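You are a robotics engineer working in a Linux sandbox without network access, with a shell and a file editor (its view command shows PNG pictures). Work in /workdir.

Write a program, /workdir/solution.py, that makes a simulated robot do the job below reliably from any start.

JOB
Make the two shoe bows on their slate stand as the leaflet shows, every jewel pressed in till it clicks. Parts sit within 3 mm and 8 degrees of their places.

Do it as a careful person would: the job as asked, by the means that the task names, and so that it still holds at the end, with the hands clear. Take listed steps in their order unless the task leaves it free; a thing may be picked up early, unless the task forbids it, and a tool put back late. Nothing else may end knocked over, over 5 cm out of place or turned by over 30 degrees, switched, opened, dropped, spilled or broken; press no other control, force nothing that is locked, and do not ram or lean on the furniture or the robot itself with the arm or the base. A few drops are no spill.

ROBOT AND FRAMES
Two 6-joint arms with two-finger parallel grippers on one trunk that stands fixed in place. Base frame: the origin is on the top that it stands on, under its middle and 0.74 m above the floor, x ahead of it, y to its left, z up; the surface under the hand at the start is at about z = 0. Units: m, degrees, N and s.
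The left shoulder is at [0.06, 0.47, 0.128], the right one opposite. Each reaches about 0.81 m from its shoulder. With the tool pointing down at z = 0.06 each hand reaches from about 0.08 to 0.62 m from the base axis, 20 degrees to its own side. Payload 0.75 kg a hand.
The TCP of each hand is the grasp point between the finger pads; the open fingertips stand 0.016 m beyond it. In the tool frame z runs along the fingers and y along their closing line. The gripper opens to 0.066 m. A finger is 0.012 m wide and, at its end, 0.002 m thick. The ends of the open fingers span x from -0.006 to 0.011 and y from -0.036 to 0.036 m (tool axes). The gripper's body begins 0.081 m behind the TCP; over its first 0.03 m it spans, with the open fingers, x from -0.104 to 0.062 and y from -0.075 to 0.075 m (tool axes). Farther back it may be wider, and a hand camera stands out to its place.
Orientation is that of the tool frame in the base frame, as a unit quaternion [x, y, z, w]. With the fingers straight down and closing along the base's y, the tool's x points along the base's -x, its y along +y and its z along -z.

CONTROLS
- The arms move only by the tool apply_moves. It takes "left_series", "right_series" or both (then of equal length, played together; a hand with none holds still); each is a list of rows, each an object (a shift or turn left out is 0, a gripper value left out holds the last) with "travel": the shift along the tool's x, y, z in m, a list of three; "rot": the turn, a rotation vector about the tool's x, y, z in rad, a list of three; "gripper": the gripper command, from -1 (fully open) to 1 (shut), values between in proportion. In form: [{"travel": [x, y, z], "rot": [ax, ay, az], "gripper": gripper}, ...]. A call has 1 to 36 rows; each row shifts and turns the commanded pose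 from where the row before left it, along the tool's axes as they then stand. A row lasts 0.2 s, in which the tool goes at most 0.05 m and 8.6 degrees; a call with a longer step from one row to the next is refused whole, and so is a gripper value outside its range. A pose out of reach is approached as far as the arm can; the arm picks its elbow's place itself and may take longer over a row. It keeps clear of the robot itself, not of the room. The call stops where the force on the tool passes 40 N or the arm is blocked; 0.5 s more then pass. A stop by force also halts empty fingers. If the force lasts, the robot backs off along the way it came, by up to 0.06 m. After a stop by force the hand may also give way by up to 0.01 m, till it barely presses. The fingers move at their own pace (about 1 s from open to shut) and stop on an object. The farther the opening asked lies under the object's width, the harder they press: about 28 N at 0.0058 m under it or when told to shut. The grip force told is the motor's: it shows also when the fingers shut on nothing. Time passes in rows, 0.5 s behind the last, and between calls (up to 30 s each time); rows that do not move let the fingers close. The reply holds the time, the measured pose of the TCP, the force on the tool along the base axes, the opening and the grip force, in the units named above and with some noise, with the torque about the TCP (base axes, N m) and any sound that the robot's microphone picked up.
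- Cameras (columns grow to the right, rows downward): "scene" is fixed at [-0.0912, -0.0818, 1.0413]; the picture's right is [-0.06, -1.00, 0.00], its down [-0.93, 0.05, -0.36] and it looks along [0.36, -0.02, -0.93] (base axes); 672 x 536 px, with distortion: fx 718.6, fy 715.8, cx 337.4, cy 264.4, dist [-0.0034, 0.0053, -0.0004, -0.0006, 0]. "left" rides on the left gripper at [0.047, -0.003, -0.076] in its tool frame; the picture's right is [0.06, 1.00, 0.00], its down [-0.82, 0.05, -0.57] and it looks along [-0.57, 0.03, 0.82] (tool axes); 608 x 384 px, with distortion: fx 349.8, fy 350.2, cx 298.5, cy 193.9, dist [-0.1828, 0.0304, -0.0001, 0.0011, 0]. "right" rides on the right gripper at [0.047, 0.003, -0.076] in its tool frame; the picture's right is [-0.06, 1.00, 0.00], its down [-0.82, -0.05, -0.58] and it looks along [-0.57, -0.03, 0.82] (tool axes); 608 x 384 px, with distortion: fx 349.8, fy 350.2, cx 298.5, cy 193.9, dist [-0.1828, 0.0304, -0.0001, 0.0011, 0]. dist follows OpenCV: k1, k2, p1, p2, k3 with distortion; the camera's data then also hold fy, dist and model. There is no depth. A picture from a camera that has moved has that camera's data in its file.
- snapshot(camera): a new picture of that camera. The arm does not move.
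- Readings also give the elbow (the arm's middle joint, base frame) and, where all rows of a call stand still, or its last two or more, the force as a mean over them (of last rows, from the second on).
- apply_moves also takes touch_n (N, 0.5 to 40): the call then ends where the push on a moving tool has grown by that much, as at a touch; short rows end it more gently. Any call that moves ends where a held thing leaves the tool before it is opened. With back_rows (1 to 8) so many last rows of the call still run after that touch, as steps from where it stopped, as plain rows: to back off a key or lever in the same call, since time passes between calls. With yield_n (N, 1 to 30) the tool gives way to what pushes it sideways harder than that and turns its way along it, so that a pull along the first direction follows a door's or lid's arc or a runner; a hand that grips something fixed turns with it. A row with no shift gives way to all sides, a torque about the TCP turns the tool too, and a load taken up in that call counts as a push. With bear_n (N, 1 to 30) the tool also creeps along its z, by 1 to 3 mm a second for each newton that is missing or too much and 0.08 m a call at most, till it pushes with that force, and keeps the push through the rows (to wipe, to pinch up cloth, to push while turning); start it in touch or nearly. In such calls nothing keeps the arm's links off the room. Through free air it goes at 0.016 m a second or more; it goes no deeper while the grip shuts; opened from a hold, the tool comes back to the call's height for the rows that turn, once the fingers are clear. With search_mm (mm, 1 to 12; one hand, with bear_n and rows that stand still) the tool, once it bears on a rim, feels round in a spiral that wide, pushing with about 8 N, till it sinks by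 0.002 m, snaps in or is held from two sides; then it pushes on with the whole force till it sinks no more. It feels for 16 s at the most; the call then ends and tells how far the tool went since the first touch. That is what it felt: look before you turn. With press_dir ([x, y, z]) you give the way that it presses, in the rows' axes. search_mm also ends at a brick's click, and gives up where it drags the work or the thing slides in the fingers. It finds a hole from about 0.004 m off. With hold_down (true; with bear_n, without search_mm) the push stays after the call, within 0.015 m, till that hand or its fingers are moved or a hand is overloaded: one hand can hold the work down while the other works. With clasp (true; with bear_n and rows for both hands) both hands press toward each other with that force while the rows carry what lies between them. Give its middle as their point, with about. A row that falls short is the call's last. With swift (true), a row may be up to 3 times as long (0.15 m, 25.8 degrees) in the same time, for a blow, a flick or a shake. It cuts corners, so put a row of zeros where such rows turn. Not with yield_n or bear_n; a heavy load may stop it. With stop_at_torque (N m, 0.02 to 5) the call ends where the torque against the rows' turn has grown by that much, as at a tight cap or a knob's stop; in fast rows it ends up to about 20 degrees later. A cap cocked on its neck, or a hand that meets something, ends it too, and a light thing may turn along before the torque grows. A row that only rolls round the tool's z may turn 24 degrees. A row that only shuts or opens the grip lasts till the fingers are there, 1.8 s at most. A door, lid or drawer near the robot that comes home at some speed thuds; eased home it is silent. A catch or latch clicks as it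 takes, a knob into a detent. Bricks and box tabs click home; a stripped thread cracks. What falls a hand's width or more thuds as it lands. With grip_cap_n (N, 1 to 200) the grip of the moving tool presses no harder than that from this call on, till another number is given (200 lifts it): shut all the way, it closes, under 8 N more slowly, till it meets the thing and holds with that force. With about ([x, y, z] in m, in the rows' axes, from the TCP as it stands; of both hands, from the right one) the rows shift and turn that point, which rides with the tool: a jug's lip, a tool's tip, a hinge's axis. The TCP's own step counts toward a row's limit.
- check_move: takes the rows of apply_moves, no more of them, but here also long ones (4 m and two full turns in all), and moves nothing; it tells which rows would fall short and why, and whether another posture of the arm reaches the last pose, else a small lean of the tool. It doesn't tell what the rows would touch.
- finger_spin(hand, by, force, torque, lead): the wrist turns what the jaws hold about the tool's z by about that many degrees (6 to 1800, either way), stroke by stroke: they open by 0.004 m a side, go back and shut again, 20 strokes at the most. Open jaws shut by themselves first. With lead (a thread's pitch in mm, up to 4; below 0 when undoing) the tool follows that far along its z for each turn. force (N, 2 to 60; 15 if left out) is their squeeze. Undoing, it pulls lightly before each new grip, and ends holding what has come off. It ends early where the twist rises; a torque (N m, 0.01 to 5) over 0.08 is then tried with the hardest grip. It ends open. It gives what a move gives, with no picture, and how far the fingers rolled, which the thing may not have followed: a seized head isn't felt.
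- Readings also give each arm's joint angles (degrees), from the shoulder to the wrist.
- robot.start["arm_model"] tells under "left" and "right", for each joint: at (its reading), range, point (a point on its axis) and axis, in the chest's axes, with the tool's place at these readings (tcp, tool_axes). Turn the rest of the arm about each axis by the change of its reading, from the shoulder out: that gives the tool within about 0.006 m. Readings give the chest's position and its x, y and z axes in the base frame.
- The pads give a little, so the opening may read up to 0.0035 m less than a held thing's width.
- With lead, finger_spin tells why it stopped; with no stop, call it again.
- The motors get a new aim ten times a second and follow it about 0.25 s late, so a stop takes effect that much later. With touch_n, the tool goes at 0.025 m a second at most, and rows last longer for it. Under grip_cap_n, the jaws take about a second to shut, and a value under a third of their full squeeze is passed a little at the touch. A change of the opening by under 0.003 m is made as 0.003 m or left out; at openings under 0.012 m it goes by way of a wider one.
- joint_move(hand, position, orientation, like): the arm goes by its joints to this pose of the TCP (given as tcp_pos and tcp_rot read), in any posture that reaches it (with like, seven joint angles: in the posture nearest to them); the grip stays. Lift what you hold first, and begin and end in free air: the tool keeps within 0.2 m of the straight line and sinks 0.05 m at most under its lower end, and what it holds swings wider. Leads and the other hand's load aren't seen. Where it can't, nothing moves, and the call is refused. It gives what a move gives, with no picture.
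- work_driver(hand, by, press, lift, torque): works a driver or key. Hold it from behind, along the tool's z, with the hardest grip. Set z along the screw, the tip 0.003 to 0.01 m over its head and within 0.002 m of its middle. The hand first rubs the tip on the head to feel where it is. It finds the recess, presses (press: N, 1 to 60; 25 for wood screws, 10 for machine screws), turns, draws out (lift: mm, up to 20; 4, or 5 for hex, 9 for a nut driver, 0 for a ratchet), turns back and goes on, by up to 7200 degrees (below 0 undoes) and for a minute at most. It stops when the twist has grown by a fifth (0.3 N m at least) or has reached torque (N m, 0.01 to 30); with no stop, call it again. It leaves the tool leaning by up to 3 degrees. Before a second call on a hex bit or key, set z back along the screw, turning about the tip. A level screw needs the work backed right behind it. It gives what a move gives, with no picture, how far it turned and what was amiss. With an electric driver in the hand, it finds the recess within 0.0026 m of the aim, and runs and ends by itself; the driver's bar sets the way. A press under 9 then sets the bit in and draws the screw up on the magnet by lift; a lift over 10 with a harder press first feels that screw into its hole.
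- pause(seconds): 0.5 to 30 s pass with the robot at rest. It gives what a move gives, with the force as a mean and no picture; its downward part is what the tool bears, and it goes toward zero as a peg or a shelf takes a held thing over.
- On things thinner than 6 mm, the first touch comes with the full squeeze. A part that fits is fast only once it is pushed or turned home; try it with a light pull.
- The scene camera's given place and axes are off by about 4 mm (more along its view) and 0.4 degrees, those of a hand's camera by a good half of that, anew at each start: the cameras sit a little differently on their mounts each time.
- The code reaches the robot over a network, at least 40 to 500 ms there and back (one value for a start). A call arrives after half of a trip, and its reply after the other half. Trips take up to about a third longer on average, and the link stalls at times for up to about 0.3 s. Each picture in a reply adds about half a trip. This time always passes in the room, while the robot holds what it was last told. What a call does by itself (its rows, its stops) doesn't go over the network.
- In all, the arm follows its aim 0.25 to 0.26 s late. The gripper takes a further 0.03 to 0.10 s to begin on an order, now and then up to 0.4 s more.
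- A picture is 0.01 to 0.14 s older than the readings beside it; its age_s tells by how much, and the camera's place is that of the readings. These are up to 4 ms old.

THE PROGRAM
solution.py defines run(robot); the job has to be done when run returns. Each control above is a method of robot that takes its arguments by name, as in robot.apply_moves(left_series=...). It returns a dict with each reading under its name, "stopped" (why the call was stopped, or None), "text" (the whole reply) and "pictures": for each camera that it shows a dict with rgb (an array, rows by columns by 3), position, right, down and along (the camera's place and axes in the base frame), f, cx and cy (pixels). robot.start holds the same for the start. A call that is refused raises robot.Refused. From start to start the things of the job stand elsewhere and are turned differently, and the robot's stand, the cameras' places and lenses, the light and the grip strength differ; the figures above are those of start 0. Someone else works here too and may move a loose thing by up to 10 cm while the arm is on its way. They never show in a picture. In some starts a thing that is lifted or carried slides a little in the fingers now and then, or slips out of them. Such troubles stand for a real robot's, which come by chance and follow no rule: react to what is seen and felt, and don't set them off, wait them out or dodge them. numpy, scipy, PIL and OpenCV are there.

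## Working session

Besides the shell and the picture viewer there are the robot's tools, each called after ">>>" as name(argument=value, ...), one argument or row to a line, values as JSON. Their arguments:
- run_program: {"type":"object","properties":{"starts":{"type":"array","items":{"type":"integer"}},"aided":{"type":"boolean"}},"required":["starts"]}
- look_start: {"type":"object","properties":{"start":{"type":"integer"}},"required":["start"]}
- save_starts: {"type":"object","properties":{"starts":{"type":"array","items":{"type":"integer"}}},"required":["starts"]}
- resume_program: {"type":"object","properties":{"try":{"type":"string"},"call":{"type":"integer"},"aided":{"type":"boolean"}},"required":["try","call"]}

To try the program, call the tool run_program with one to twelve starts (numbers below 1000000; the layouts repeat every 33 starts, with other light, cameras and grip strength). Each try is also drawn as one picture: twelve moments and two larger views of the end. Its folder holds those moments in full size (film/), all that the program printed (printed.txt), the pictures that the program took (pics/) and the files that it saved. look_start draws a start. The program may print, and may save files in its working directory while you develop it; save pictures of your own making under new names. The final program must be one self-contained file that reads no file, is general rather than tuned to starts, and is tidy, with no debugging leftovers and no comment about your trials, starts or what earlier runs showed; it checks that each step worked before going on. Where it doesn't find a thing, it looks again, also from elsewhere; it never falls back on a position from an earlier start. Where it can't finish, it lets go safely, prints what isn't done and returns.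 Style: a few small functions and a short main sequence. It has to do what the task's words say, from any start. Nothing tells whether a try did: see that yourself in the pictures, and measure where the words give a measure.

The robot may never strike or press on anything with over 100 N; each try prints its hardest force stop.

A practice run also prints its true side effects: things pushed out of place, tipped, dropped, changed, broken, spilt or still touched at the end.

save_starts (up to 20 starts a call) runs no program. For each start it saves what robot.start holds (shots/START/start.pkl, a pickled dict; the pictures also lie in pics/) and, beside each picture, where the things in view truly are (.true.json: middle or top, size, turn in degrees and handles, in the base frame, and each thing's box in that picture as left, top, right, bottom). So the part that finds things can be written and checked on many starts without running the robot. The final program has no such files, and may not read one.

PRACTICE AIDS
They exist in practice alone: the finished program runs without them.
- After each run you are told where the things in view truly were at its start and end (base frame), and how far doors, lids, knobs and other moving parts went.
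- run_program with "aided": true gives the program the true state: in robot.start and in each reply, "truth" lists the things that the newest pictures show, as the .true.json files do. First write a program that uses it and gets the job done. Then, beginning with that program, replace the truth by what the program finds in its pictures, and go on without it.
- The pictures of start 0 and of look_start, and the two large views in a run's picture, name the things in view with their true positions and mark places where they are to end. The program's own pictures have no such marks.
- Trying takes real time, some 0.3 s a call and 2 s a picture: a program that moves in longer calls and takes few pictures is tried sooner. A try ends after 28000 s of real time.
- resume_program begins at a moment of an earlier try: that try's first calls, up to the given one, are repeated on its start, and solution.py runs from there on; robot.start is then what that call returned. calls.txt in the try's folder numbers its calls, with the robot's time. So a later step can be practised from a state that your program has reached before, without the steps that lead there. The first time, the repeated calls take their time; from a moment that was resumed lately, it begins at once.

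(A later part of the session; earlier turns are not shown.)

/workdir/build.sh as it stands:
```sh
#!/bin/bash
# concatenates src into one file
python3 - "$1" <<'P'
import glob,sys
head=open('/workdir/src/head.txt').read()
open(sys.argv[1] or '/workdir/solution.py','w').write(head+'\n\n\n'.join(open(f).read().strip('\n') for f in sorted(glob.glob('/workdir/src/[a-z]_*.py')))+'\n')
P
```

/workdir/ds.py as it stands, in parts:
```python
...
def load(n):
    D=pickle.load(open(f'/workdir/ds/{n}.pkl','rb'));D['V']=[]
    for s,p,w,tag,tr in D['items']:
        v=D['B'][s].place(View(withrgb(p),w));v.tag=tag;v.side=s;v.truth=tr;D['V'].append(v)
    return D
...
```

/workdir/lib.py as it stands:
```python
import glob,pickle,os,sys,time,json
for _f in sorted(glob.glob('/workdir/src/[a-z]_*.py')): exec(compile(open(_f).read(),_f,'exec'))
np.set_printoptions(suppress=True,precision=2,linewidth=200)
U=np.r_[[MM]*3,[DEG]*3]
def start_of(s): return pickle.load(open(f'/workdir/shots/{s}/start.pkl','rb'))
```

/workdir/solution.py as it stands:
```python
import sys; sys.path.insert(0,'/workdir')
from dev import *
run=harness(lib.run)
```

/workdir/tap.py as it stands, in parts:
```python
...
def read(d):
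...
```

>>> run_program(
  starts=[27,33,34,45,54,57,58,62,63,64,65,42],
  aided=true,
)

```text
start 27: the program ran to its end; ended at 921 s after 507 calls; force stops 0; side effects: none; picture: runs/024_start27/film.png
truly, at the start (base frame, m): ribbon tail middle [0.213, 0.37, 0.015], turned -136.0 degrees; glitter bow middle [0.344, -0.352, 0.016], turned -32.0 degrees; ribbon tail middle [0.18, -0.267, 0.011], turned -70.0 degrees; glitter bow middle [0.461, 0.334, 0.016], turned 35.0 degrees; knot jewel middle [0.449, 0.215, 0.018], turned -162.0 degrees; knot jewel middle [0.442, 0.132, 0.018], turned 17.0 degrees; round jewel middle [0.383, 0.154, 0.018], turned -31.0 degrees; round jewel middle [0.405, 0.219, 0.018], turned -80.0 degrees; round jewel middle [0.386, -0.113, 0.018], turned 174.0 degrees; round jewel middle [0.456, 0.173, 0.018], turned 2.0 degrees; round jewel middle [0.446, -0.01, 0.018], turned -105.0 degrees; round jewel middle [0.375, 0.06, 0.018], turned 174.0 degrees; round jewel middle [0.505, 0.049, 0.009], turned -133.0 degrees; round jewel middle [0.39, -0.067, 0.018], turned 90.0 degrees; blue t-shirt middle [0.379, -0.595, 0.036], its own corners (two of the hem, then the upper outer ends) [[0.375, -0.516, 0.005], [0.383, -0.588, 0.005], [0.281, -0.644, 0.005], [0.456, -0.54, 0.005]], the middle of its top edge [0.356, -0.679, 0.009], 20% lying open; laundry tub middle [0.37, -0.592, 0.045], turned 0.0 degrees
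truly, at the end (base frame, m): ribbon tail middle [0.278, 0.102, 0.027], turned -89.0 degrees; glitter bow middle [0.301, 0.102, 0.037], turned 91.0 degrees; ribbon tail middle [0.278, -0.063, 0.027], turned -90.0 degrees; glitter bow middle [0.302, -0.063, 0.037], turned -90.0 degrees; knot jewel middle [0.301, 0.103, 0.048], turned 90.0 degrees; knot jewel middle [0.301, -0.063, 0.048], turned -90.0 degrees; round jewel middle [0.302, -0.037, 0.048], turned -92.0 degrees; round jewel middle [0.301, 0.128, 0.048], turned -168.0 degrees; round jewel middle [0.302, -0.089, 0.048], turned -97.0 degrees; round jewel middle [0.302, 0.076, 0.048], turned -88.0 degrees; round jewel middle [0.302, -0.013, 0.048], turned -90.0 degrees; round jewel middle [0.3, 0.152, 0.048], turned 130.0 degrees; round jewel middle [0.302, 0.052, 0.048], turned 147.0 degrees; round jewel middle [0.302, -0.113, 0.048], turned 149.0 degrees; napkin middle [0.341, 0.611, 0.016], its own corners [[0.477, 0.609, 0.001], [0.377, 0.569, 0.002], [0.251, 0.672, 0.001], [0.357, 0.733, 0.001]], 31% lying open; blue t-shirt middle [0.379, -0.595, 0.036], its own corners (two of the hem, then the upper outer ends) [[0.375, -0.516, 0.005], [0.383, -0.588, 0.005], [0.281, -0.644, 0.005], [0.456, -0.54, 0.005]], the middle of its top edge [0.356, -0.679, 0.009], 20% lying open
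Both bows stand on the slate, and every jewel has clicked home.

start 33: the program ran to its end; ended at 1115 s after 517 calls; force stops 0; side effects: none; picture: runs/024_start33/film.png
truly, at the start (base frame, m): ribbon tail middle [0.241, 0.161, 0.015], turned -121.0 degrees; glitter bow middle [0.4, -0.453, 0.016], turned -102.0 degrees; ribbon tail middle [0.276, -0.339, 0.015], turned -32.0 degrees; glitter bow middle [0.43, 0.199, 0.016], turned 38.0 degrees; knot jewel middle [0.468, 0.086, 0.018], turned -174.0 degrees; knot jewel middle [0.416, -0.211, 0.018], turned -54.0 degrees; round jewel middle [0.367, 0.089, 0.018], turned 134.0 degrees; round jewel middle [0.429, 0.114, 0.018], turned 77.0 degrees; round jewel middle [0.37, -0.11, 0.018], turned 68.0 degrees; round jewel middle [0.461, -0.204, 0.018], turned -104.0 degrees; round jewel middle [0.427, 0.044, 0.018], turned 134.0 degrees; round jewel middle [0.396, -0.011, 0.018], turned -54.0 degrees; round jewel middle [0.467, 0.036, 0.018], turned 44.0 degrees; round jewel middle [0.39, 0.036, 0.018], turned 90.0 degrees; slate bow stand middle [0.283, -0.08, 0.028], turned -90.0 degrees; bow project board middle [0.345, -0.08, 0.005], turned -90.0 degrees
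truly, at the end (base frame, m): ribbon tail middle [0.277, 0.003, 0.027], turned -90.0 degrees; glitter bow middle [0.301, 0.003, 0.037], turned -89.0 degrees; ribbon tail middle [0.279, -0.163, 0.027], turned -90.0 degrees; glitter bow middle [0.302, -0.163, 0.037], turned -89.0 degrees; knot jewel middle [0.301, 0.003, 0.048], turned 90.0 degrees; knot jewel middle [0.302, -0.163, 0.048], turned -90.0 degrees; round jewel middle [0.301, -0.023, 0.048], turned 38.0 degrees; round jewel middle [0.3, 0.029, 0.048], turned -28.0 degrees; round jewel middle [0.301, -0.137, 0.048], turned 12.0 degrees; round jewel middle [0.302, -0.189, 0.048], turned -149.0 degrees; round jewel middle [0.3, 0.053, 0.048], turned 88.0 degrees; round jewel middle [0.303, -0.213, 0.048], turned -57.0 degrees; round jewel middle [0.3, -0.113, 0.048], turned 16.0 degrees; round jewel middle [0.302, -0.047, 0.048], turned 16.0 degrees; slate bow stand middle [0.284, -0.08, 0.028], turned -90.0 degrees; bow project board middle [0.345, -0.08, 0.005], turned -90.0 degrees
Both bows stand on the slate, and every jewel has clicked home.

start 34: the program ran to its end; ended at 887 s after 551 calls; force stops 0; side effects: none; picture: runs/024_start34/film.png
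truly, at the start (base frame, m): ribbon tail middle [0.186, 0.272, 0.011], turned 87.0 degrees; glitter bow middle [0.393, -0.338, 0.016], turned -105.0 degrees; ribbon tail middle [0.265, -0.34, 0.015], turned 89.0 degrees; glitter bow middle [0.438, 0.29, 0.016], turned -100.0 degrees; knot jewel middle [0.42, 0.12, 0.018], turned -90.0 degrees; knot jewel middle [0.472, 0.048, 0.018], turned 96.0 degrees; round jewel middle [0.395, 0.17, 0.018], turned 131.0 degrees; round jewel middle [0.421, -0.133, 0.018], turned -154.0 degrees; round jewel middle [0.376, -0.229, 0.018], turned 57.0 degrees; round jewel middle [0.478, -0.061, 0.018], turned 57.0 degrees; round jewel middle [0.482, 0.106, 0.018], turned 37.0 degrees; round jewel middle [0.392, -0.039, 0.018], turned 32.0 degrees; round jewel middle [0.43, 0.167, 0.018], turned -89.0 degrees; round jewel middle [0.38, 0.092, 0.018], turned 48.0 degrees; slate bow stand middle [0.283, -0.03, 0.028], turned -90.0 degrees; bow project board middle [0.345, -0.03, 0.005], turned -90.0 degrees
truly, at the end (base frame, m): ribbon tail middle [0.277, 0.053, 0.027], turned -89.0 degrees; glitter bow middle [0.301, 0.053, 0.037], turned -91.0 degrees; ribbon tail middle [0.278, -0.113, 0.027], turned -90.0 degrees; glitter bow middle [0.302, -0.113, 0.037], turned -89.0 degrees; knot jewel middle [0.301, 0.053, 0.048], turned -90.0 degrees; knot jewel middle [0.301, -0.113, 0.048], turned 91.0 degrees; round jewel middle [0.302, 0.079, 0.048], turned 174.0 degrees; round jewel middle [0.301, -0.087, 0.048], turned 150.0 degrees; round jewel middle [0.302, -0.139, 0.048], turned 12.0 degrees; round jewel middle [0.301, 0.027, 0.048], turned 101.0 degrees; round jewel middle [0.301, 0.003, 0.048], turned 68.0 degrees;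 round jewel middle [0.303, -0.163, 0.048], turned 2.0 degrees; round jewel middle [0.302, 0.103, 0.048], turned -66.0 degrees; round jewel middle [0.301, -0.063, 0.048], turned 68.0 degrees; napkin middle [0.34, 0.561, 0.016], its own corners [[0.476, 0.559, 0.001], [0.377, 0.52, 0.002], [0.25, 0.622, 0.001], [0.356, 0.683, 0.001]], 31% lying open; blue t-shirt middle [0.38, -0.645, 0.036], its own corners (two of the hem, then the upper outer ends) [[0.375, -0.566, 0.005], [0.383, -0.638, 0.005], [0.281, -0.694, 0.005], [0.456, -0.59, 0.005]], the middle of its top edge [0.357, -0.729, 0.009], 20% lying open
Trouble: the green jewel is no longer where it was seen.
Both bows stand on the slate, and every jewel has clicked home.

start 45: the program ran to its end; ended at 795 s after 455 calls; force stops 0; side effects: none; picture: runs/024_start45/film.png
truly, at the start (base frame, m): ribbon tail middle [0.2, 0.187, 0.014], turned -129.0 degrees; glitter bow middle [0.433, -0.416, 0.016], turned 75.0 degrees; ribbon tail middle [0.215, -0.406, 0.015], turned -64.0 degrees; glitter bow middle [0.383, 0.251, 0.016], turned 139.0 degrees; knot jewel middle [0.401, -0.096, 0.018], turned -108.0 degrees; knot jewel middle [0.432, -0.043, 0.018], turned 156.0 degrees; round jewel middle [0.383, 0.08, 0.018], turned -74.0 degrees; round jewel middle [0.474, -0.212, 0.018], turned -46.0 degrees; round jewel middle [0.381, -0.032, 0.018], turned 15.0 degrees; round jewel middle [0.456, -0.285, 0.018], turned -76.0 degrees; round jewel middle [0.467, -0.161, 0.018], turned -138.0 degrees; round jewel middle [0.372, 0.021, 0.018], turned -82.0 degrees; round jewel middle [0.482, -0.055, 0.018], turned -159.0 degrees; round jewel middle [0.393, -0.178, 0.018], turned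 76.0 degrees; slate bow stand middle [0.283, -0.08, 0.028], turned -90.0 degrees; bow project board middle [0.345, -0.08, 0.005], turned -90.0 degrees
truly, at the end (base frame, m): ribbon tail middle [0.278, 0.004, 0.027], turned -90.0 degrees; glitter bow middle [0.302, 0.004, 0.037], turned 90.0 degrees; ribbon tail middle [0.279, -0.162, 0.027], turned -90.0 degrees; glitter bow middle [0.302, -0.162, 0.037], turned 90.0 degrees; knot jewel middle [0.302, -0.162, 0.048], turned -90.0 degrees; knot jewel middle [0.302, 0.004, 0.048], turned -90.0 degrees; round jewel middle [0.302, 0.03, 0.048], turned -165.0 degrees; round jewel middle [0.303, -0.136, 0.048], turned -59.0 degrees; round jewel middle [0.302, -0.022, 0.048], turned -16.0 degrees; round jewel middle [0.302, -0.188, 0.048], turned -79.0 degrees; round jewel middle [0.303, -0.112, 0.048], turned -122.0 degrees; round jewel middle [0.303, 0.054, 0.048], turned -128.0 degrees; round jewel middle [0.302, -0.046, 0.048], turned -159.0 degrees; round jewel middle [0.302, -0.212, 0.048], turned 91.0 degrees; blue t-shirt middle [0.38, -0.695, 0.036], its own corners (two of the hem, then the upper outer ends) [[0.375, -0.616, 0.005], [0.383, -0.688, 0.005], [0.281, -0.744, 0.005], [0.456, -0.64, 0.005]], the middle of its top edge [0.357, -0.779, 0.009], 20% lying open; slate bow stand middle [0.284, -0.079, 0.028], turned -90.0 degrees
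Both bows stand on the slate, and every jewel has clicked home.

start 54: the program ran to its end; ended at 864 s after 506 calls; force stops 0; side effects: none; picture: runs/024_start54/film.png
truly, at the start (base frame, m): ribbon tail middle [0.195, 0.166, 0.012], turned 134.0 degrees; glitter bow middle [0.493, -0.393, 0.015], turned 117.0 degrees; ribbon tail middle [0.263, -0.379, 0.015], turned -130.0 degrees; glitter bow middle [0.44, 0.285, 0.016], turned -154.0 degrees; knot jewel middle [0.442, -0.014, 0.018], turned -56.0 degrees; knot jewel middle [0.407, 0.054, 0.018], turned 27.0 degrees; round jewel middle [0.386, -0.179, 0.018], turned 39.0 degrees; round jewel middle [0.473, 0.135, 0.018], turned 179.0 degrees; round jewel middle [0.388, 0.016, 0.018], turned -108.0 degrees; round jewel middle [0.418, -0.149, 0.018], turned -100.0 degrees; round jewel middle [0.483, 0.045, 0.018], turned -68.0 degrees; round jewel middle [0.368, -0.09, 0.018], turned 6.0 degrees; round jewel middle [0.476, -0.223, 0.018], turned 18.0 degrees; round jewel middle [0.348, -0.317, 0.018], turned -111.0 degrees; bow project board middle [0.345, -0.08, 0.005], turned -90.0 degrees; slate bow stand middle [0.283, -0.08, 0.028], turned -90.0 degrees
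truly, at the end (base frame, m): ribbon tail middle [0.278, 0.002, 0.027], turned -89.0 degrees; glitter bow middle [0.302, 0.003, 0.037], turned -91.0 degrees; ribbon tail middle [0.278, -0.162, 0.027], turned -91.0 degrees; glitter bow middle [0.302, -0.163, 0.037], turned 91.0 degrees; knot jewel middle [0.301, -0.163, 0.048], turned -90.0 degrees; knot jewel middle [0.301, 0.003, 0.048], turned -90.0 degrees; round jewel middle [0.302, -0.189, 0.048], turned -5.0 degrees; round jewel middle [0.302, 0.029, 0.048], turned 179.0 degrees; round jewel middle [0.301, -0.023, 0.048], turned -138.0 degrees; round jewel middle [0.301, -0.137, 0.048], turned -143.0 degrees; round jewel middle [0.302, 0.053, 0.048], turned -68.0 degrees; round jewel middle [0.301, -0.047, 0.048], turned -160.0 degrees; round jewel middle [0.301, -0.113, 0.048], turned 19.0 degrees; round jewel middle [0.303, -0.213, 0.048], turned -115.0 degrees; napkin middle [0.341, 0.511, 0.016], its own corners [[0.477, 0.509, 0.001], [0.377, 0.469, 0.002], [0.251, 0.572, 0.001], [0.357, 0.633, 0.001]], 31% lying open; slate bow stand middle [0.283, -0.08, 0.028], turned -90.0 degrees
Trouble: the yellow jewel is no longer where it was seen.
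Both bows stand on the slate, and every jewel has clicked home.

start 57: the program ran to its end; ended at 1102 s after 585 calls; force stops 0; side effects: none; picture: runs/024_start57/film.png
truly, at the start (base frame, m): ribbon tail middle [0.271, 0.204, 0.015], turned 142.0 degrees; glitter bow middle [0.422, -0.44, 0.016], turned -62.0 degrees; ribbon tail middle [0.284, -0.431, 0.015], turned -144.0 degrees; glitter bow middle [0.423, 0.191, 0.016], turned 153.0 degrees; knot jewel middle [0.42, 0.07, 0.018], turned -90.0 degrees; knot jewel middle [0.484, -0.164, 0.018], turned -175.0 degrees; round jewel middle [0.389, -0.245, 0.018], turned -172.0 degrees; round jewel middle [0.459, -0.244, 0.018], turned 40.0 degrees; round jewel middle [0.374, -0.212, 0.018], turned 8.0 degrees; round jewel middle [0.452, -0.205, 0.018], turned 118.0 degrees; round jewel middle [0.449, 0.107, 0.018], turned 105.0 degrees; round jewel middle [0.387, 0.006, 0.018], turned -129.0 degrees; round jewel middle [0.471, -0.086, 0.018], turned -148.0 degrees; round jewel middle [0.4, -0.107, 0.018], turned -88.0 degrees; slate bow stand middle [0.283, -0.08, 0.028], turned -90.0 degrees; bow project board middle [0.345, -0.08, 0.005], turned -90.0 degrees
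truly, at the end (base frame, m): ribbon tail middle [0.278, 0.004, 0.027], turned -89.0 degrees; glitter bow middle [0.301, 0.004, 0.037], turned -89.0 degrees; ribbon tail middle [0.279, -0.163, 0.027], turned -90.0 degrees; glitter bow middle [0.302, -0.162, 0.037], turned 91.0 degrees; knot jewel middle [0.302, 0.004, 0.048], turned -89.0 degrees; knot jewel middle [0.302, -0.162, 0.048], turned 91.0 degrees; round jewel middle [0.302, -0.188, 0.048], turned -85.0 degrees; round jewel middle [0.301, -0.136, 0.048], turned 121.0 degrees; round jewel middle [0.302, -0.022, 0.048], turned 54.0 degrees; round jewel middle [0.301, 0.03, 0.048], turned 173.0 degrees; round jewel middle [0.3, 0.054, 0.048], turned 120.0 degrees; round jewel middle [0.303, -0.046, 0.048], turned -129.0 degrees; round jewel middle [0.301, -0.112, 0.048], turned -146.0 degrees; round jewel middle [0.303, -0.212, 0.048], turned -86.0 degrees; slate bow stand middle [0.284, -0.079, 0.028], turned -90.0 degrees; blue t-shirt middle [0.38, -0.695, 0.036], its own corners (two of the hem, then the upper outer ends) [[0.375, -0.616, 0.005], [0.383, -0.688, 0.005], [0.281, -0.744, 0.005], [0.456, -0.64, 0.005]], the middle of its top edge [0.357, -0.779, 0.009], 20% lying open
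Trouble: the blue bow is no longer where it was seen.
Both bows stand on the slate, and every jewel has clicked home.

start 58: the program ran to its end; ended at 870 s after 518 calls; force stops 0; side effects: none; picture: runs/024_start58/film.png
truly, at the start (base frame, m): ribbon tail middle [0.277, 0.195, 0.015], turned -90.0 degrees; glitter bow middle [0.464, -0.419, 0.016], turned 40.0 degrees; ribbon tail middle [0.197, -0.316, 0.012], turned 155.0 degrees; glitter bow middle [0.425, 0.215, 0.016], turned 16.0 degrees; knot jewel middle [0.444, 0.078, 0.018], turned -90.0 degrees; knot jewel middle [0.419, -0.209, 0.018], turned 55.0 degrees; round jewel middle [0.379, -0.071, 0.018], turned 120.0 degrees; round jewel middle [0.428, 0.003, 0.018], turned -133.0 degrees; round jewel middle [0.376, -0.204, 0.018], turned 22.0 degrees; round jewel middle [0.418, -0.05, 0.018], turned -165.0 degrees; round jewel middle [0.484, 0.077, 0.018], turned -139.0 degrees; round jewel middle [0.375, -0.032, 0.018], turned -160.0 degrees; round jewel middle [0.475, -0.236, 0.018], turned -165.0 degrees; round jewel middle [0.394, 0.092, 0.018], turned -91.0 degrees; slate bow stand middle [0.283, -0.08, 0.028], turned -90.0 degrees; bow project board middle [0.345, -0.08, 0.005], turned -90.0 degrees
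truly, at the end (base frame, m): ribbon tail middle [0.278, 0.002, 0.027], turned -90.0 degrees; glitter bow middle [0.302, 0.002, 0.037], turned 90.0 degrees; ribbon tail middle [0.278, -0.163, 0.027], turned -90.0 degrees; glitter bow middle [0.302, -0.163, 0.037], turned -90.0 degrees; knot jewel middle [0.302, 0.003, 0.048], turned -90.0 degrees; knot jewel middle [0.302, -0.163, 0.048], turned 90.0 degrees; round jewel middle [0.302, -0.137, 0.048], turned 60.0 degrees; round jewel middle [0.302, 0.028, 0.048], turned -163.0 degrees; round jewel middle [0.302, -0.189, 0.048], turned -23.0 degrees; round jewel middle [0.302, -0.024, 0.048], turned 131.0 degrees; round jewel middle [0.302, -0.048, 0.048], turned -137.0 degrees; round jewel middle [0.302, -0.113, 0.048], turned 171.0 degrees; round jewel middle [0.302, -0.213, 0.048], turned -165.0 degrees; round jewel middle [0.302, 0.052, 0.048], turned -109.0 degrees; napkin middle [0.341, 0.511, 0.016], its own corners [[0.477, 0.509, 0.001], [0.377, 0.469, 0.002], [0.251, 0.572, 0.001], [0.357, 0.633, 0.001]], 31% lying open; slate bow stand middle [0.284, -0.08, 0.028], turned -90.0 degrees
Both bows stand on the slate, and every jewel has clicked home.

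start 62: the program ran to its end; ended at 1044 s after 571 calls; force stops 0; side effects: none; picture: runs/024_start62/film.png
truly, at the start (base frame, m): ribbon tail middle [0.247, 0.186, 0.015], turned -21.0 degrees; glitter bow middle [0.453, -0.441, 0.016], turned -10.0 degrees; ribbon tail middle [0.307, -0.325, 0.015], turned -5.0 degrees; glitter bow middle [0.405, 0.156, 0.016], turned -21.0 degrees; knot jewel middle [0.447, 0.07, 0.018], turned -88.0 degrees; knot jewel middle [0.467, -0.163, 0.018], turned 16.0 degrees; round jewel middle [0.387, 0.085, 0.018], turned -116.0 degrees; round jewel middle [0.493, 0.022, 0.008], turned -86.0 degrees; round jewel middle [0.366, -0.119, 0.018], turned -87.0 degrees; round jewel middle [0.475, -0.27, 0.018], turned 80.0 degrees; round jewel middle [0.437, -0.044, 0.018], turned 178.0 degrees; round jewel middle [0.379, -0.031, 0.018], turned 11.0 degrees; round jewel middle [0.47, -0.118, 0.018], turned -121.0 degrees; round jewel middle [0.369, -0.192, 0.018], turned -29.0 degrees; slate bow stand middle [0.283, -0.08, 0.028], turned -90.0 degrees; bow project board middle [0.345, -0.08, 0.005], turned -90.0 degrees
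truly, at the end (base frame, m): ribbon tail middle [0.278, 0.002, 0.027], turned -89.0 degrees; glitter bow middle [0.302, 0.003, 0.037], turned 91.0 degrees; ribbon tail middle [0.279, -0.162, 0.027], turned -90.0 degrees; glitter bow middle [0.302, -0.162, 0.037], turned 89.0 degrees; knot jewel middle [0.302, 0.003, 0.048], turned -90.0 degrees; knot jewel middle [0.302, -0.163, 0.048], turned 90.0 degrees; round jewel middle [0.302, 0.029, 0.048], turned 171.0 degrees; round jewel middle [0.302, -0.023, 0.048], turned -173.0 degrees; round jewel middle [0.303, -0.136, 0.048], turned 34.0 degrees; round jewel middle [0.302, -0.188, 0.048], turned -115.0 degrees; round jewel middle [0.303, -0.047, 0.048], turned -169.0 degrees; round jewel middle [0.301, 0.053, 0.048], turned 26.0 degrees; round jewel middle [0.303, -0.112, 0.048], turned -62.0 degrees; round jewel middle [0.302, -0.212, 0.048], turned 74.0 degrees; napkin middle [0.34, 0.511, 0.016], its own corners [[0.476, 0.509, 0.001], [0.377, 0.47, 0.002], [0.25, 0.572, 0.001], [0.356, 0.633, 0.001]], 31% lying open; blue t-shirt middle [0.38, -0.695, 0.036], its own corners (two of the hem, then the upper outer ends) [[0.375, -0.616, 0.005], [0.383, -0.688, 0.005], [0.281, -0.744, 0.005], [0.456, -0.64, 0.005]], the middle of its top edge [0.357, -0.779, 0.009], 20% lying open
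Trouble: the blue bow is no longer where it was seen.
Both bows stand on the slate, and every jewel has clicked home.

start 63: the program ran to its end; ended at 829 s after 490 calls; force stops 0; side effects: none; picture: runs/024_start63/film.png
truly, at the start (base frame, m): ribbon tail middle [0.279, 0.238, 0.015], turned -126.0 degrees; glitter bow middle [0.353, -0.386, 0.016], turned 34.0 degrees; ribbon tail middle [0.191, -0.345, 0.012], turned -179.0 degrees; glitter bow middle [0.493, 0.186, 0.015], turned -49.0 degrees; knot jewel middle [0.426, 0.037, 0.018], turned 21.0 degrees; knot jewel middle [0.464, -0.272, 0.018], turned 6.0 degrees; round jewel middle [0.369, 0.037, 0.018], turned -104.0 degrees; round jewel middle [0.477, -0.213, 0.018], turned -76.0 degrees; round jewel middle [0.39, -0.159, 0.018], turned 90.0 degrees; round jewel middle [0.411, -0.212, 0.018], turned -88.0 degrees; round jewel middle [0.441, -0.01, 0.018], turned -86.0 degrees; round jewel middle [0.368, -0.055, 0.018], turned 178.0 degrees; round jewel middle [0.454, -0.103, 0.018], turned 173.0 degrees; round jewel middle [0.372, -0.23, 0.018], turned -98.0 degrees; slate bow stand middle [0.283, -0.13, 0.028], turned -90.0 degrees; bow project board middle [0.345, -0.13, 0.005], turned -90.0 degrees
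truly, at the end (base frame, m): ribbon tail middle [0.278, -0.046, 0.027], turned -90.0 degrees; glitter bow middle [0.302, -0.046, 0.037], turned 90.0 degrees; ribbon tail middle [0.278, -0.212, 0.027], turned -90.0 degrees; glitter bow middle [0.302, -0.212, 0.037], turned -89.0 degrees; knot jewel middle [0.301, -0.047, 0.048], turned -90.0 degrees; knot jewel middle [0.302, -0.213, 0.048], turned 90.0 degrees; round jewel middle [0.302, -0.02, 0.048], turned -43.0 degrees; round jewel middle [0.303, -0.238, 0.048], turned -60.0 degrees; round jewel middle [0.302, -0.072, 0.048], turned -150.0 degrees; round jewel middle [0.302, -0.186, 0.048], turned 51.0 degrees; round jewel middle [0.302, 0.004, 0.048], turned -70.0 degrees; round jewel middle [0.302, -0.096, 0.048], turned -92.0 degrees; round jewel middle [0.301, -0.162, 0.048], turned -82.0 degrees; round jewel middle [0.303, -0.262, 0.048], turned -114.0 degrees; napkin middle [0.34, 0.461, 0.016], its own corners [[0.476, 0.459, 0.001], [0.377, 0.42, 0.002], [0.25, 0.522, 0.001], [0.356, 0.583, 0.001]], 31% lying open; slate bow stand middle [0.284, -0.13, 0.028], turned -90.0 degrees
Both bows stand on the slate, and every jewel has clicked home.

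start 64: the program ran to its end; ended at 911 s after 560 calls; force stops 0; side effects: none; picture: runs/024_start64/film.png
truly, at the start (base frame, m): ribbon tail middle [0.256, 0.313, 0.015], turned -179.0 degrees; glitter bow middle [0.406, -0.338, 0.016], turned -166.0 degrees; ribbon tail middle [0.226, -0.275, 0.015], turned -71.0 degrees; glitter bow middle [0.397, 0.326, 0.016], turned -4.0 degrees; knot jewel middle [0.411, 0.191, 0.018], turned -60.0 degrees; knot jewel middle [0.475, -0.167, 0.018], turned 7.0 degrees; round jewel middle [0.366, 0.138, 0.018], turned 161.0 degrees; round jewel middle [0.473, -0.032, 0.018], turned 78.0 degrees; round jewel middle [0.4, 0.04, 0.018], turned -15.0 degrees; round jewel middle [0.427, 0.08, 0.018], turned -41.0 degrees; round jewel middle [0.464, 0.188, 0.018], turned -22.0 degrees; round jewel middle [0.39, 0.089, 0.018], turned 138.0 degrees; round jewel middle [0.472, -0.072, 0.018], turned -4.0 degrees; round jewel middle [0.462, -0.213, 0.018], turned 178.0 degrees; slate bow stand middle [0.283, 0.02, 0.028], turned -90.0 degrees; bow project board middle [0.345, 0.02, 0.005], turned -90.0 degrees
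truly, at the end (base frame, m): ribbon tail middle [0.277, 0.104, 0.027], turned -91.0 degrees; glitter bow middle [0.302, 0.103, 0.037], turned -89.0 degrees; ribbon tail middle [0.278, -0.064, 0.027], turned -89.0 degrees; glitter bow middle [0.302, -0.063, 0.037], turned -91.0 degrees; knot jewel middle [0.301, 0.103, 0.048], turned -90.0 degrees; knot jewel middle [0.302, -0.063, 0.048], turned 90.0 degrees; round jewel middle [0.301, 0.129, 0.048], turned -150.0 degrees; round jewel middle [0.301, -0.089, 0.048], turned 124.0 degrees; round jewel middle [0.302, -0.037, 0.048], turned -41.0 degrees; round jewel middle [0.302, 0.077, 0.048], turned 8.0 degrees; round jewel middle [0.301, 0.153, 0.048], turned -8.0 degrees; round jewel middle [0.303, 0.053, 0.048], turned 166.0 degrees; round jewel middle [0.303, -0.013, 0.048], turned -1.0 degrees; round jewel middle [0.301, -0.113, 0.048], turned -137.0 degrees; blue t-shirt middle [0.379, -0.595, 0.036], its own corners (two of the hem, then the upper outer ends) [[0.375, -0.516, 0.005], [0.383, -0.588, 0.005], [0.281, -0.644, 0.005], [0.456, -0.54, 0.005]], the middle of its top edge [0.356, -0.679, 0.009], 20% lying open; laundry tub middle [0.37, -0.592, 0.045], turned 0.0 degrees
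Trouble: the left arm stopped in row 12 (left hand): the held thing left the tool; the commanded pose is now the measured one.
Both bows stand on the slate, and every jewel has clicked home.

start 65: the program ran to its end; ended at 757 s after 448 calls; force stops 0; side effects: none; picture: runs/024_start65/film.png
truly, at the start (base frame, m): ribbon tail middle [0.248, 0.184, 0.015], turned 159.0 degrees; glitter bow middle [0.443, -0.466, 0.016], turned -172.0 degrees; ribbon tail middle [0.211, -0.415, 0.015], turned 75.0 degrees; glitter bow middle [0.449, 0.192, 0.016], turned 3.0 degrees; knot jewel middle [0.471, -0.141, 0.018], turned -6.0 degrees; knot jewel middle [0.436, -0.262, 0.018], turned 89.0 degrees; round jewel middle [0.399, -0.109, 0.018], turned 43.0 degrees; round jewel middle [0.402, -0.185, 0.018], turned -12.0 degrees; round jewel middle [0.481, -0.367, 0.018], turned 75.0 degrees; round jewel middle [0.469, -0.077, 0.018], turned -129.0 degrees; round jewel middle [0.476, 0.069, 0.018], turned 54.0 degrees; round jewel middle [0.366, -0.002, 0.018], turned 6.0 degrees; round jewel middle [0.43, -0.301, 0.018], turned 47.0 degrees; round jewel middle [0.38, -0.256, 0.018], turned 77.0 degrees; bow project board middle [0.345, -0.13, 0.005], turned -90.0 degrees; bow leaflet middle [0.609, -0.131, 0.133], turned -92.0 degrees
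truly, at the end (base frame, m): ribbon tail middle [0.278, -0.047, 0.027], turned -90.0 degrees; glitter bow middle [0.302, -0.047, 0.037], turned -90.0 degrees; ribbon tail middle [0.279, -0.213, 0.027], turned -89.0 degrees; glitter bow middle [0.302, -0.212, 0.037], turned 89.0 degrees; knot jewel middle [0.302, -0.046, 0.048], turned 90.0 degrees; knot jewel middle [0.302, -0.212, 0.048], turned 90.0 degrees; round jewel middle [0.302, -0.073, 0.048], turned -3.0 degrees; round jewel middle [0.303, -0.186, 0.048], turned -56.0 degrees; round jewel middle [0.302, -0.238, 0.048], turned 58.0 degrees; round jewel middle [0.302, -0.021, 0.048], turned -100.0 degrees; round jewel middle [0.302, 0.003, 0.048], turned 7.0 degrees; round jewel middle [0.302, -0.097, 0.048], turned 79.0 degrees; round jewel middle [0.302, -0.262, 0.048], turned 45.0 degrees; round jewel middle [0.303, -0.162, 0.048], turned 77.0 degrees; napkin middle [0.341, 0.461, 0.016], its own corners [[0.477, 0.459, 0.001], [0.377, 0.419, 0.002], [0.251, 0.522, 0.001], [0.357, 0.583, 0.001]], 31% lying open; slate bow stand middle [0.284, -0.129, 0.028], turned -90.0 degrees
Both bows stand on the slate, and every jewel has clicked home.

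start 42: the program ran to its end; ended at 802 s after 493 calls; force stops 0; side effects: none; picture: runs/024_start42/film.png
truly, at the start (base frame, m): glitter bow middle [0.411, -0.283, 0.016], turned -54.0 degrees; ribbon tail middle [0.208, -0.319, 0.015], turned -97.0 degrees; glitter bow middle [0.462, 0.377, 0.016], turned 49.0 degrees; knot jewel middle [0.407, 0.118, 0.018], turned 13.0 degrees; knot jewel middle [0.444, -0.133, 0.018], turned -36.0 degrees; round jewel middle [0.364, 0.188, 0.018], turned -59.0 degrees; round jewel middle [0.447, -0.083, 0.018], turned 128.0 degrees; round jewel middle [0.438, 0.21, 0.018], turned 115.0 degrees; round jewel middle [0.392, 0.019, 0.018], turned -98.0 degrees; round jewel middle [0.456, 0.081, 0.018], turned -54.0 degrees; round jewel middle [0.381, -0.086, 0.018], turned 123.0 degrees; slate bow stand middle [0.283, 0.02, 0.028], turned -90.0 degrees; bow project board middle [0.345, 0.02, 0.005], turned -90.0 degrees; napkin middle [0.341, 0.611, 0.016], its own corners [[0.477, 0.609, 0.001], [0.377, 0.569, 0.002], [0.251, 0.672, 0.001], [0.357, 0.733, 0.001]], 31% lying open; bow leaflet middle [0.603, -0.035, 0.133], turned -91.0 degrees
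truly, at the end (base frame, m): ribbon tail middle [0.278, 0.102, 0.027], turned -90.0 degrees; glitter bow middle [0.301, 0.103, 0.037], turned 91.0 degrees; ribbon tail middle [0.278, -0.063, 0.027], turned -90.0 degrees; glitter bow middle [0.302, -0.064, 0.037], turned -91.0 degrees; knot jewel middle [0.301, 0.103, 0.048], turned -90.0 degrees; knot jewel middle [0.301, -0.063, 0.048], turned 90.0 degrees; round jewel middle [0.301, 0.129, 0.048], turned -119.0 degrees; round jewel middle [0.302, -0.09, 0.048], turned -107.0 degrees; round jewel middle [0.302, -0.038, 0.048], turned 173.0 degrees; round jewel middle [0.302, 0.077, 0.048], turned 172.0 degrees; round jewel middle [0.301, 0.153, 0.048], turned 92.0 degrees; round jewel middle [0.302, -0.014, 0.048], turned -113.0 degrees; round jewel middle [0.302, 0.053, 0.048], turned 37.0 degrees; round jewel middle [0.301, -0.114, 0.048], turned -177.0 degrees; blue t-shirt middle [0.379, -0.595, 0.036], its own corners (two of the hem, then the upper outer ends) [[0.375, -0.516, 0.005], [0.383, -0.588, 0.005], [0.281, -0.644, 0.005], [0.456, -0.54, 0.005]], the middle of its top edge [0.356, -0.679, 0.009], 20% lying open; napkin middle [0.341, 0.611, 0.016], its own corners [[0.477, 0.609, 0.001], [0.377, 0.569, 0.002], [0.251, 0.672, 0.001], [0.357, 0.733, 0.001]], 31% lying open
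Trouble: the yellow jewel is no longer where it was seen.
Both bows stand on the slate, and every jewel has clicked home.
```

```bash
cd /workdir; cat t_leaf.py; ls shots | wc -l; ls shots | tr '\n' ' '; cat ev.sh; for d in runs/024*; do echo $d $(tail -1 $d/log.txt) $(grep -c TOPPRESS $d/log.txt) top $(grep -c "snap_in False" $d/log.txt) snapfail $(grep -c "thread False" $d/log.txt) thrfail $(grep -c " stage " $d/log.txt) stage $(grep -c "learn failed" $d/log.txt) lf; done
```

```text
from lib import *
from tap import *
for s in range(33):
    T={}
    for f in glob.glob(f'/workdir/shots/{s}/pics/*.true.json'):
        for t in json.load(open(f))['things']: T[tuple(t['centre'])]=t
    print(s,[(t['name'],t['centre'],t.get('yaw'),t.get('tilt')) for t in T.values() if 'leaf' in t['name'] or 'board' in t['name'] or 'slate' in t['name']])
for s in (23,18):
    st,L=read(f'runs/014_start{s}')
    print([ (t['name'],t['centre'],t.get('yaw')) for t in st['truth'] if 'leaf' in t['name']])
40
0 1 10 11 12 13 14 15 16 17 18 19 2 20 21 22 23 24 25 26 27 28 29 3 30 31 32 33 34 35 36 37 38 39 4 5 6 7 8 9 #!/bin/bash
grep -E "TROUBLE|CRASH|END|TOPPRESS|ANGLE|DROP|MISSED|HEARD|HOVER|confirm|stage|False|STOCK|DONE" $1/log.txt | grep -v "on purpose" | awk -v a=${2:-0} -v b=${3:-99999} '$1+0>=a && $1+0<=b' | sed 's/  */ /g; s/slate \[.*//; s/grip \[.*//' | cut -c1-130
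runs/024_start27 507 END real 2159s cpu 72s 0 top 0 snapfail 0 thrfail 3 stage 1 lf
runs/024_start33 517 END real 2589s cpu 50s 1 top 1 snapfail 0 thrfail 1 stage 1 lf
runs/024_start34 551 END real 2079s cpu 60s 0 top 0 snapfail 0 thrfail 0 stage 2 lf
runs/024_start42 493 END real 1936s cpu 56s 0 top 0 snapfail 0 thrfail 0 stage 1 lf
runs/024_start45 455 END real 1887s cpu 47s 0 top 0 snapfail 0 thrfail 1 stage 2 lf
runs/024_start54 506 END real 1974s cpu 57s 0 top 0 snapfail 0 thrfail 1 stage 1 lf
runs/024_start57 585 END real 2459s cpu 73s 1 top 1 snapfail 0 thrfail 2 stage 2 lf
runs/024_start58 518 END real 2102s cpu 50s 1 top 0 snapfail 0 thrfail 1 stage 2 lf
runs/024_start62 571 END real 2374s cpu 75s 0 top 1 snapfail 0 thrfail 2 stage 1 lf
runs/024_start63 490 END real 1939s cpu 49s 0 top 1 snapfail 0 thrfail 1 stage 2 lf
runs/024_start64 560 END real 2141s cpu 64s 0 top 2 snapfail 0 thrfail 0 stage 1 lf
runs/024_start65 448 END real 1834s cpu 49s 0 top 0 snapfail 0 thrfail 1 stage 2 lf
```

```bash
cd /workdir; ls shots/3/pics; cat > t_leaf2.py <<'E'
import json,glob,cv2,numpy as np
ims=[]
for s in range(40):
    f=glob.glob(f'shots/{s}/pics/*scene.png')[0];im=cv2.imread(f)
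    T=[t for t in json.load(open(f[:-4]+'.true.json'))['things'] if 'leaf' in t['name']]
    if not T: print(s,'no leaflet');c=im[:160,100:580]
    else:
        k=[k for k in T[0] if 'box' in k][0];l,t,r,b=map(int,T[0][k]);c=im[max(t,0):b,max(l,0):r]
    c=cv2.resize(c,(390,170),interpolation=cv2.INTER_CUBIC);cv2.putText(c,str(s),(2,14),0,.5,(0,0,255),1);ims.append(c)
cv2.imwrite('v/m.png',np.vstack([np.hstack(ims[i:i+5]) for i in range(0,40,5)]))
E
python3 t_leaf2.py
```

```text
000_left.json
000_left.png
000_left.true.json
000_right.json
000_right.png
000_right.true.json
000_scene.json
000_scene.png
000_scene.true.json
0 no leaflet
1 no leaflet
2 no leaflet
3 no leaflet
5 no leaflet
6 no leaflet
7 no leaflet
8 no leaflet
9 no leaflet
10 no leaflet
11 no leaflet
13 no leaflet
14 no leaflet
15 no leaflet
16 no leaflet
17 no leaflet
18 no leaflet
19 no leaflet
20 no leaflet
21 no leaflet
22 no leaflet
23 no leaflet
24 no leaflet
25 no leaflet
26 no leaflet
27 no leaflet
28 no leaflet
29 no leaflet
30 no leaflet
31 no leaflet
32 no leaflet
33 no leaflet
34 no leaflet
36 no leaflet
37 no leaflet
38 no leaflet
39 no leaflet
```

View /workdir/v/m.png

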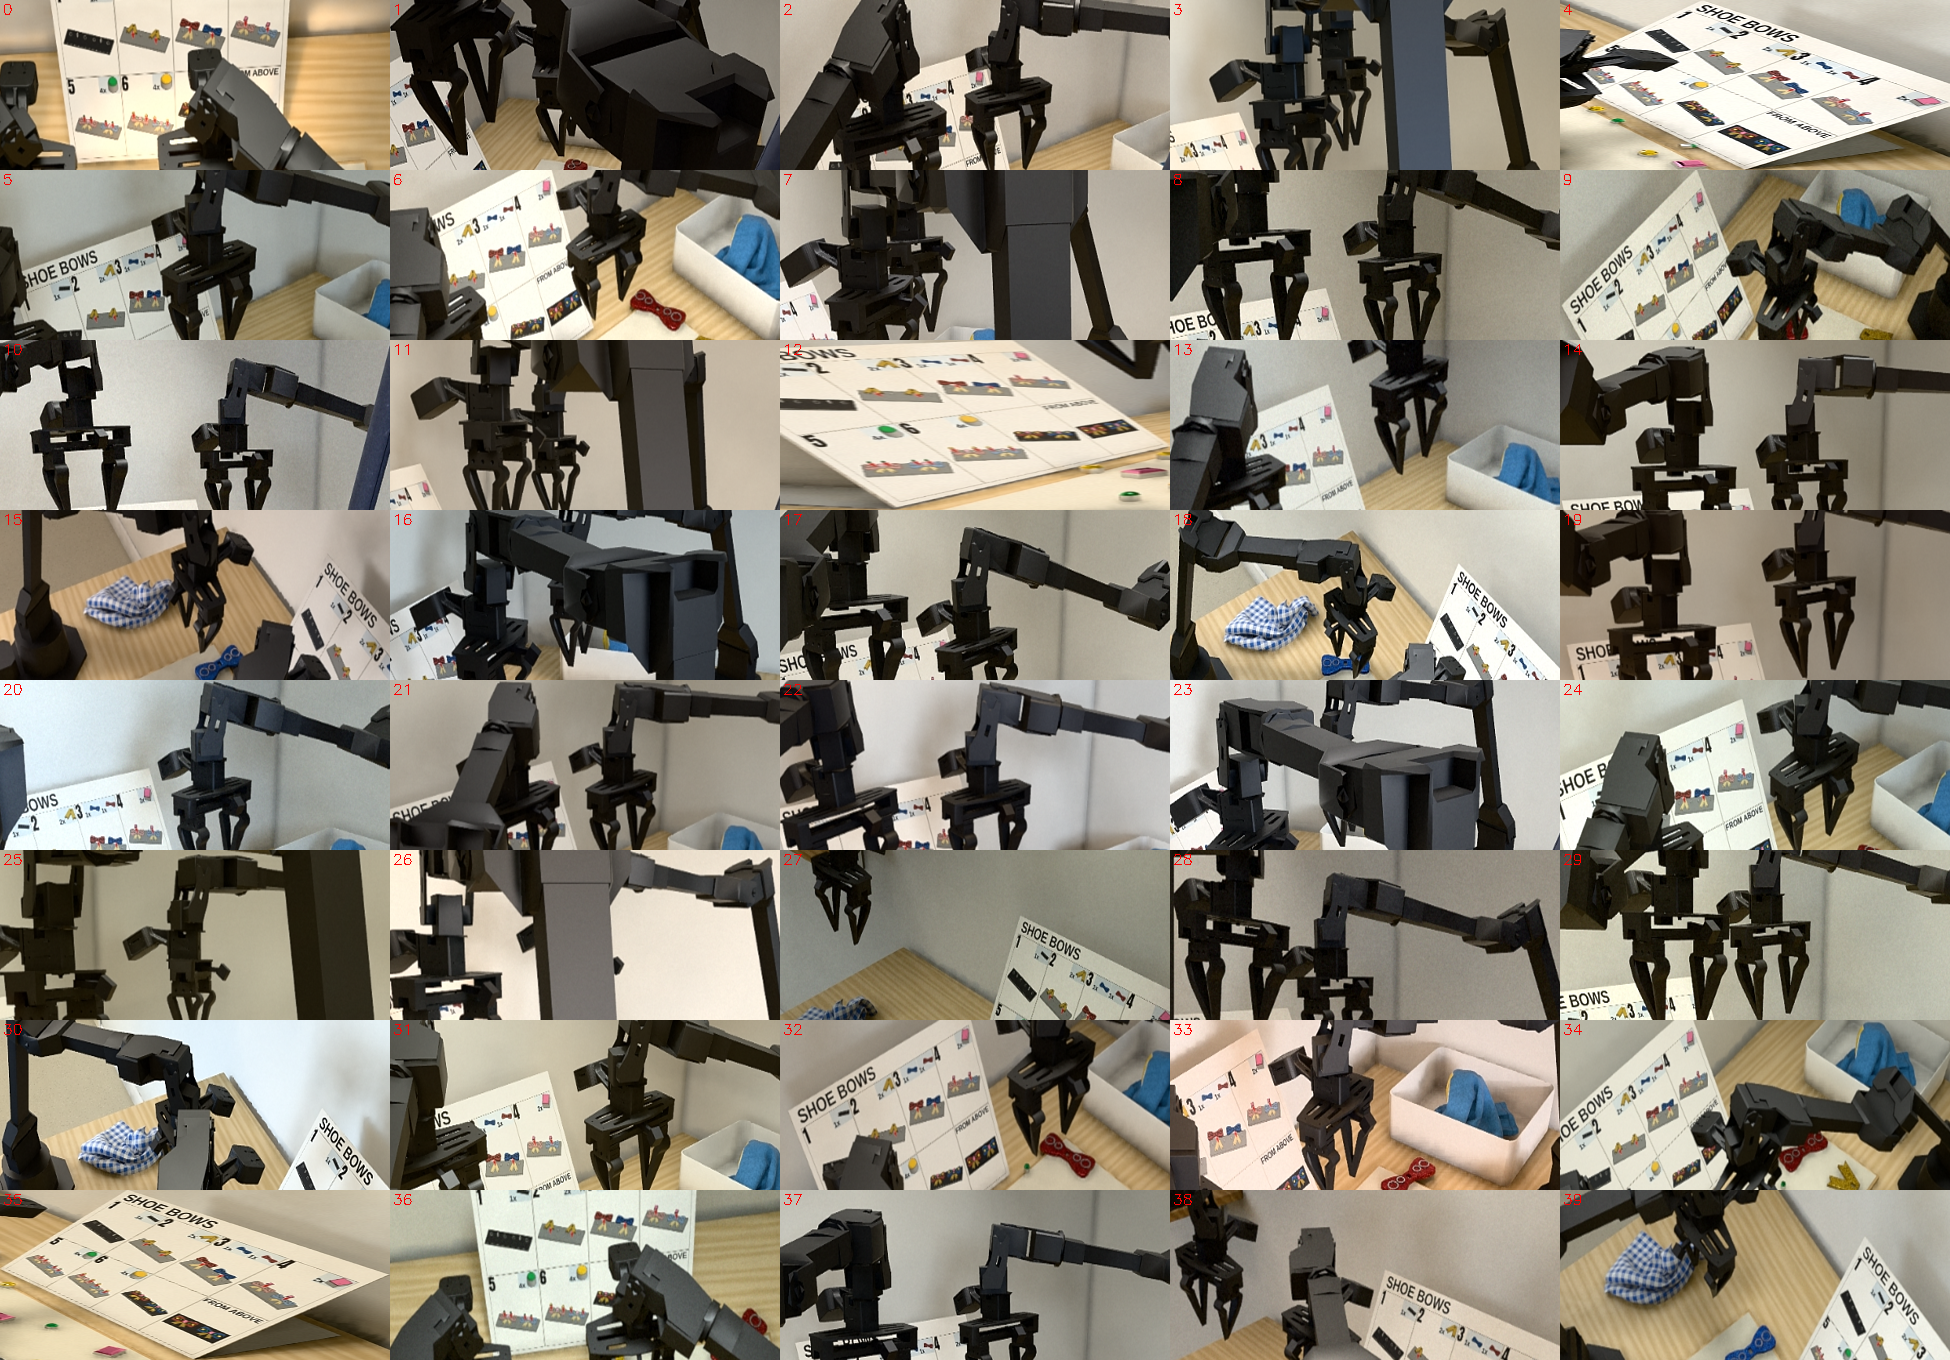

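```bash
cd /workdir; ./build.sh /tmp/s.py; cat > lint.py <<'E'
import ast,sys,re,collections
src=open(sys.argv[1]).read();t=ast.parse(src)
uses=collections.Counter()
for n in ast.walk(t):
    if isinstance(n,ast.Name) and isinstance(n.ctx,ast.Load): uses[n.id]+=1
    if isinstance(n,ast.Attribute) and isinstance(n.ctx,ast.Load): uses[n.attr]+=1
defs=set()
for n in ast.walk(t):
    if isinstance(n,(ast.FunctionDef,ast.ClassDef)): defs.add(n.name)
    if isinstance(n,ast.Name) and isinstance(n.ctx,ast.Store): defs.add(n.id)
    if isinstance(n,ast.Attribute) and isinstance(n.ctx,ast.Store): defs.add(n.attr)
    if isinstance(n,(ast.Import,ast.ImportFrom)): defs|={a.asname or a.name for a in n.names}
print('unused',sorted(d for d in defs if not uses[d] and not d.startswith('_')))
for n in ast.walk(t):
    if isinstance(n,ast.FunctionDef):
        names={x.id for x in ast.walk(n) if isinstance(x,ast.Name) and isinstance(x.ctx,ast.Load)}
        u=[a.arg for a in n.args.args if a.arg not in names]
        if u: print('unused args',n.name,u)
        st={x.id for x in ast.walk(n) if isinstance(x,ast.Name) and isinstance(x.ctx,ast.Store)}-names-{'_'}
        if st: print('unused locals',n.name,st)
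        if n.end_lineno-n.lineno>24: print('long',n.name,n.end_lineno-n.lineno+1)
L=src.split('\n');print(len(L),'lines;',sum(len(l)>100 for l in L),'over 100')
if len(sys.argv)>2:
    for i,l in enumerate(L):
        if len(l)>100: print(i+1,l)
E
python3 lint.py /tmp/s.py; which black autopep8 yapf
```

```text
unused ['lightness']
unused args slate_outline ['view']
unused args finger_outline ['eye']
unused args outline ['view']
long __init__ 27
unused args way ['self']
1916 lines; 69 over 100which: no black in (/usr/local/sbin:/usr/local/bin:/usr/sbin:/usr/bin:/sbin:/bin)
which: no autopep8 in (/usr/local/sbin:/usr/local/bin:/usr/sbin:/usr/bin:/sbin:/bin)
which: no yapf in (/usr/local/sbin:/usr/local/bin:/usr/sbin:/usr/bin:/sbin:/bin)
```

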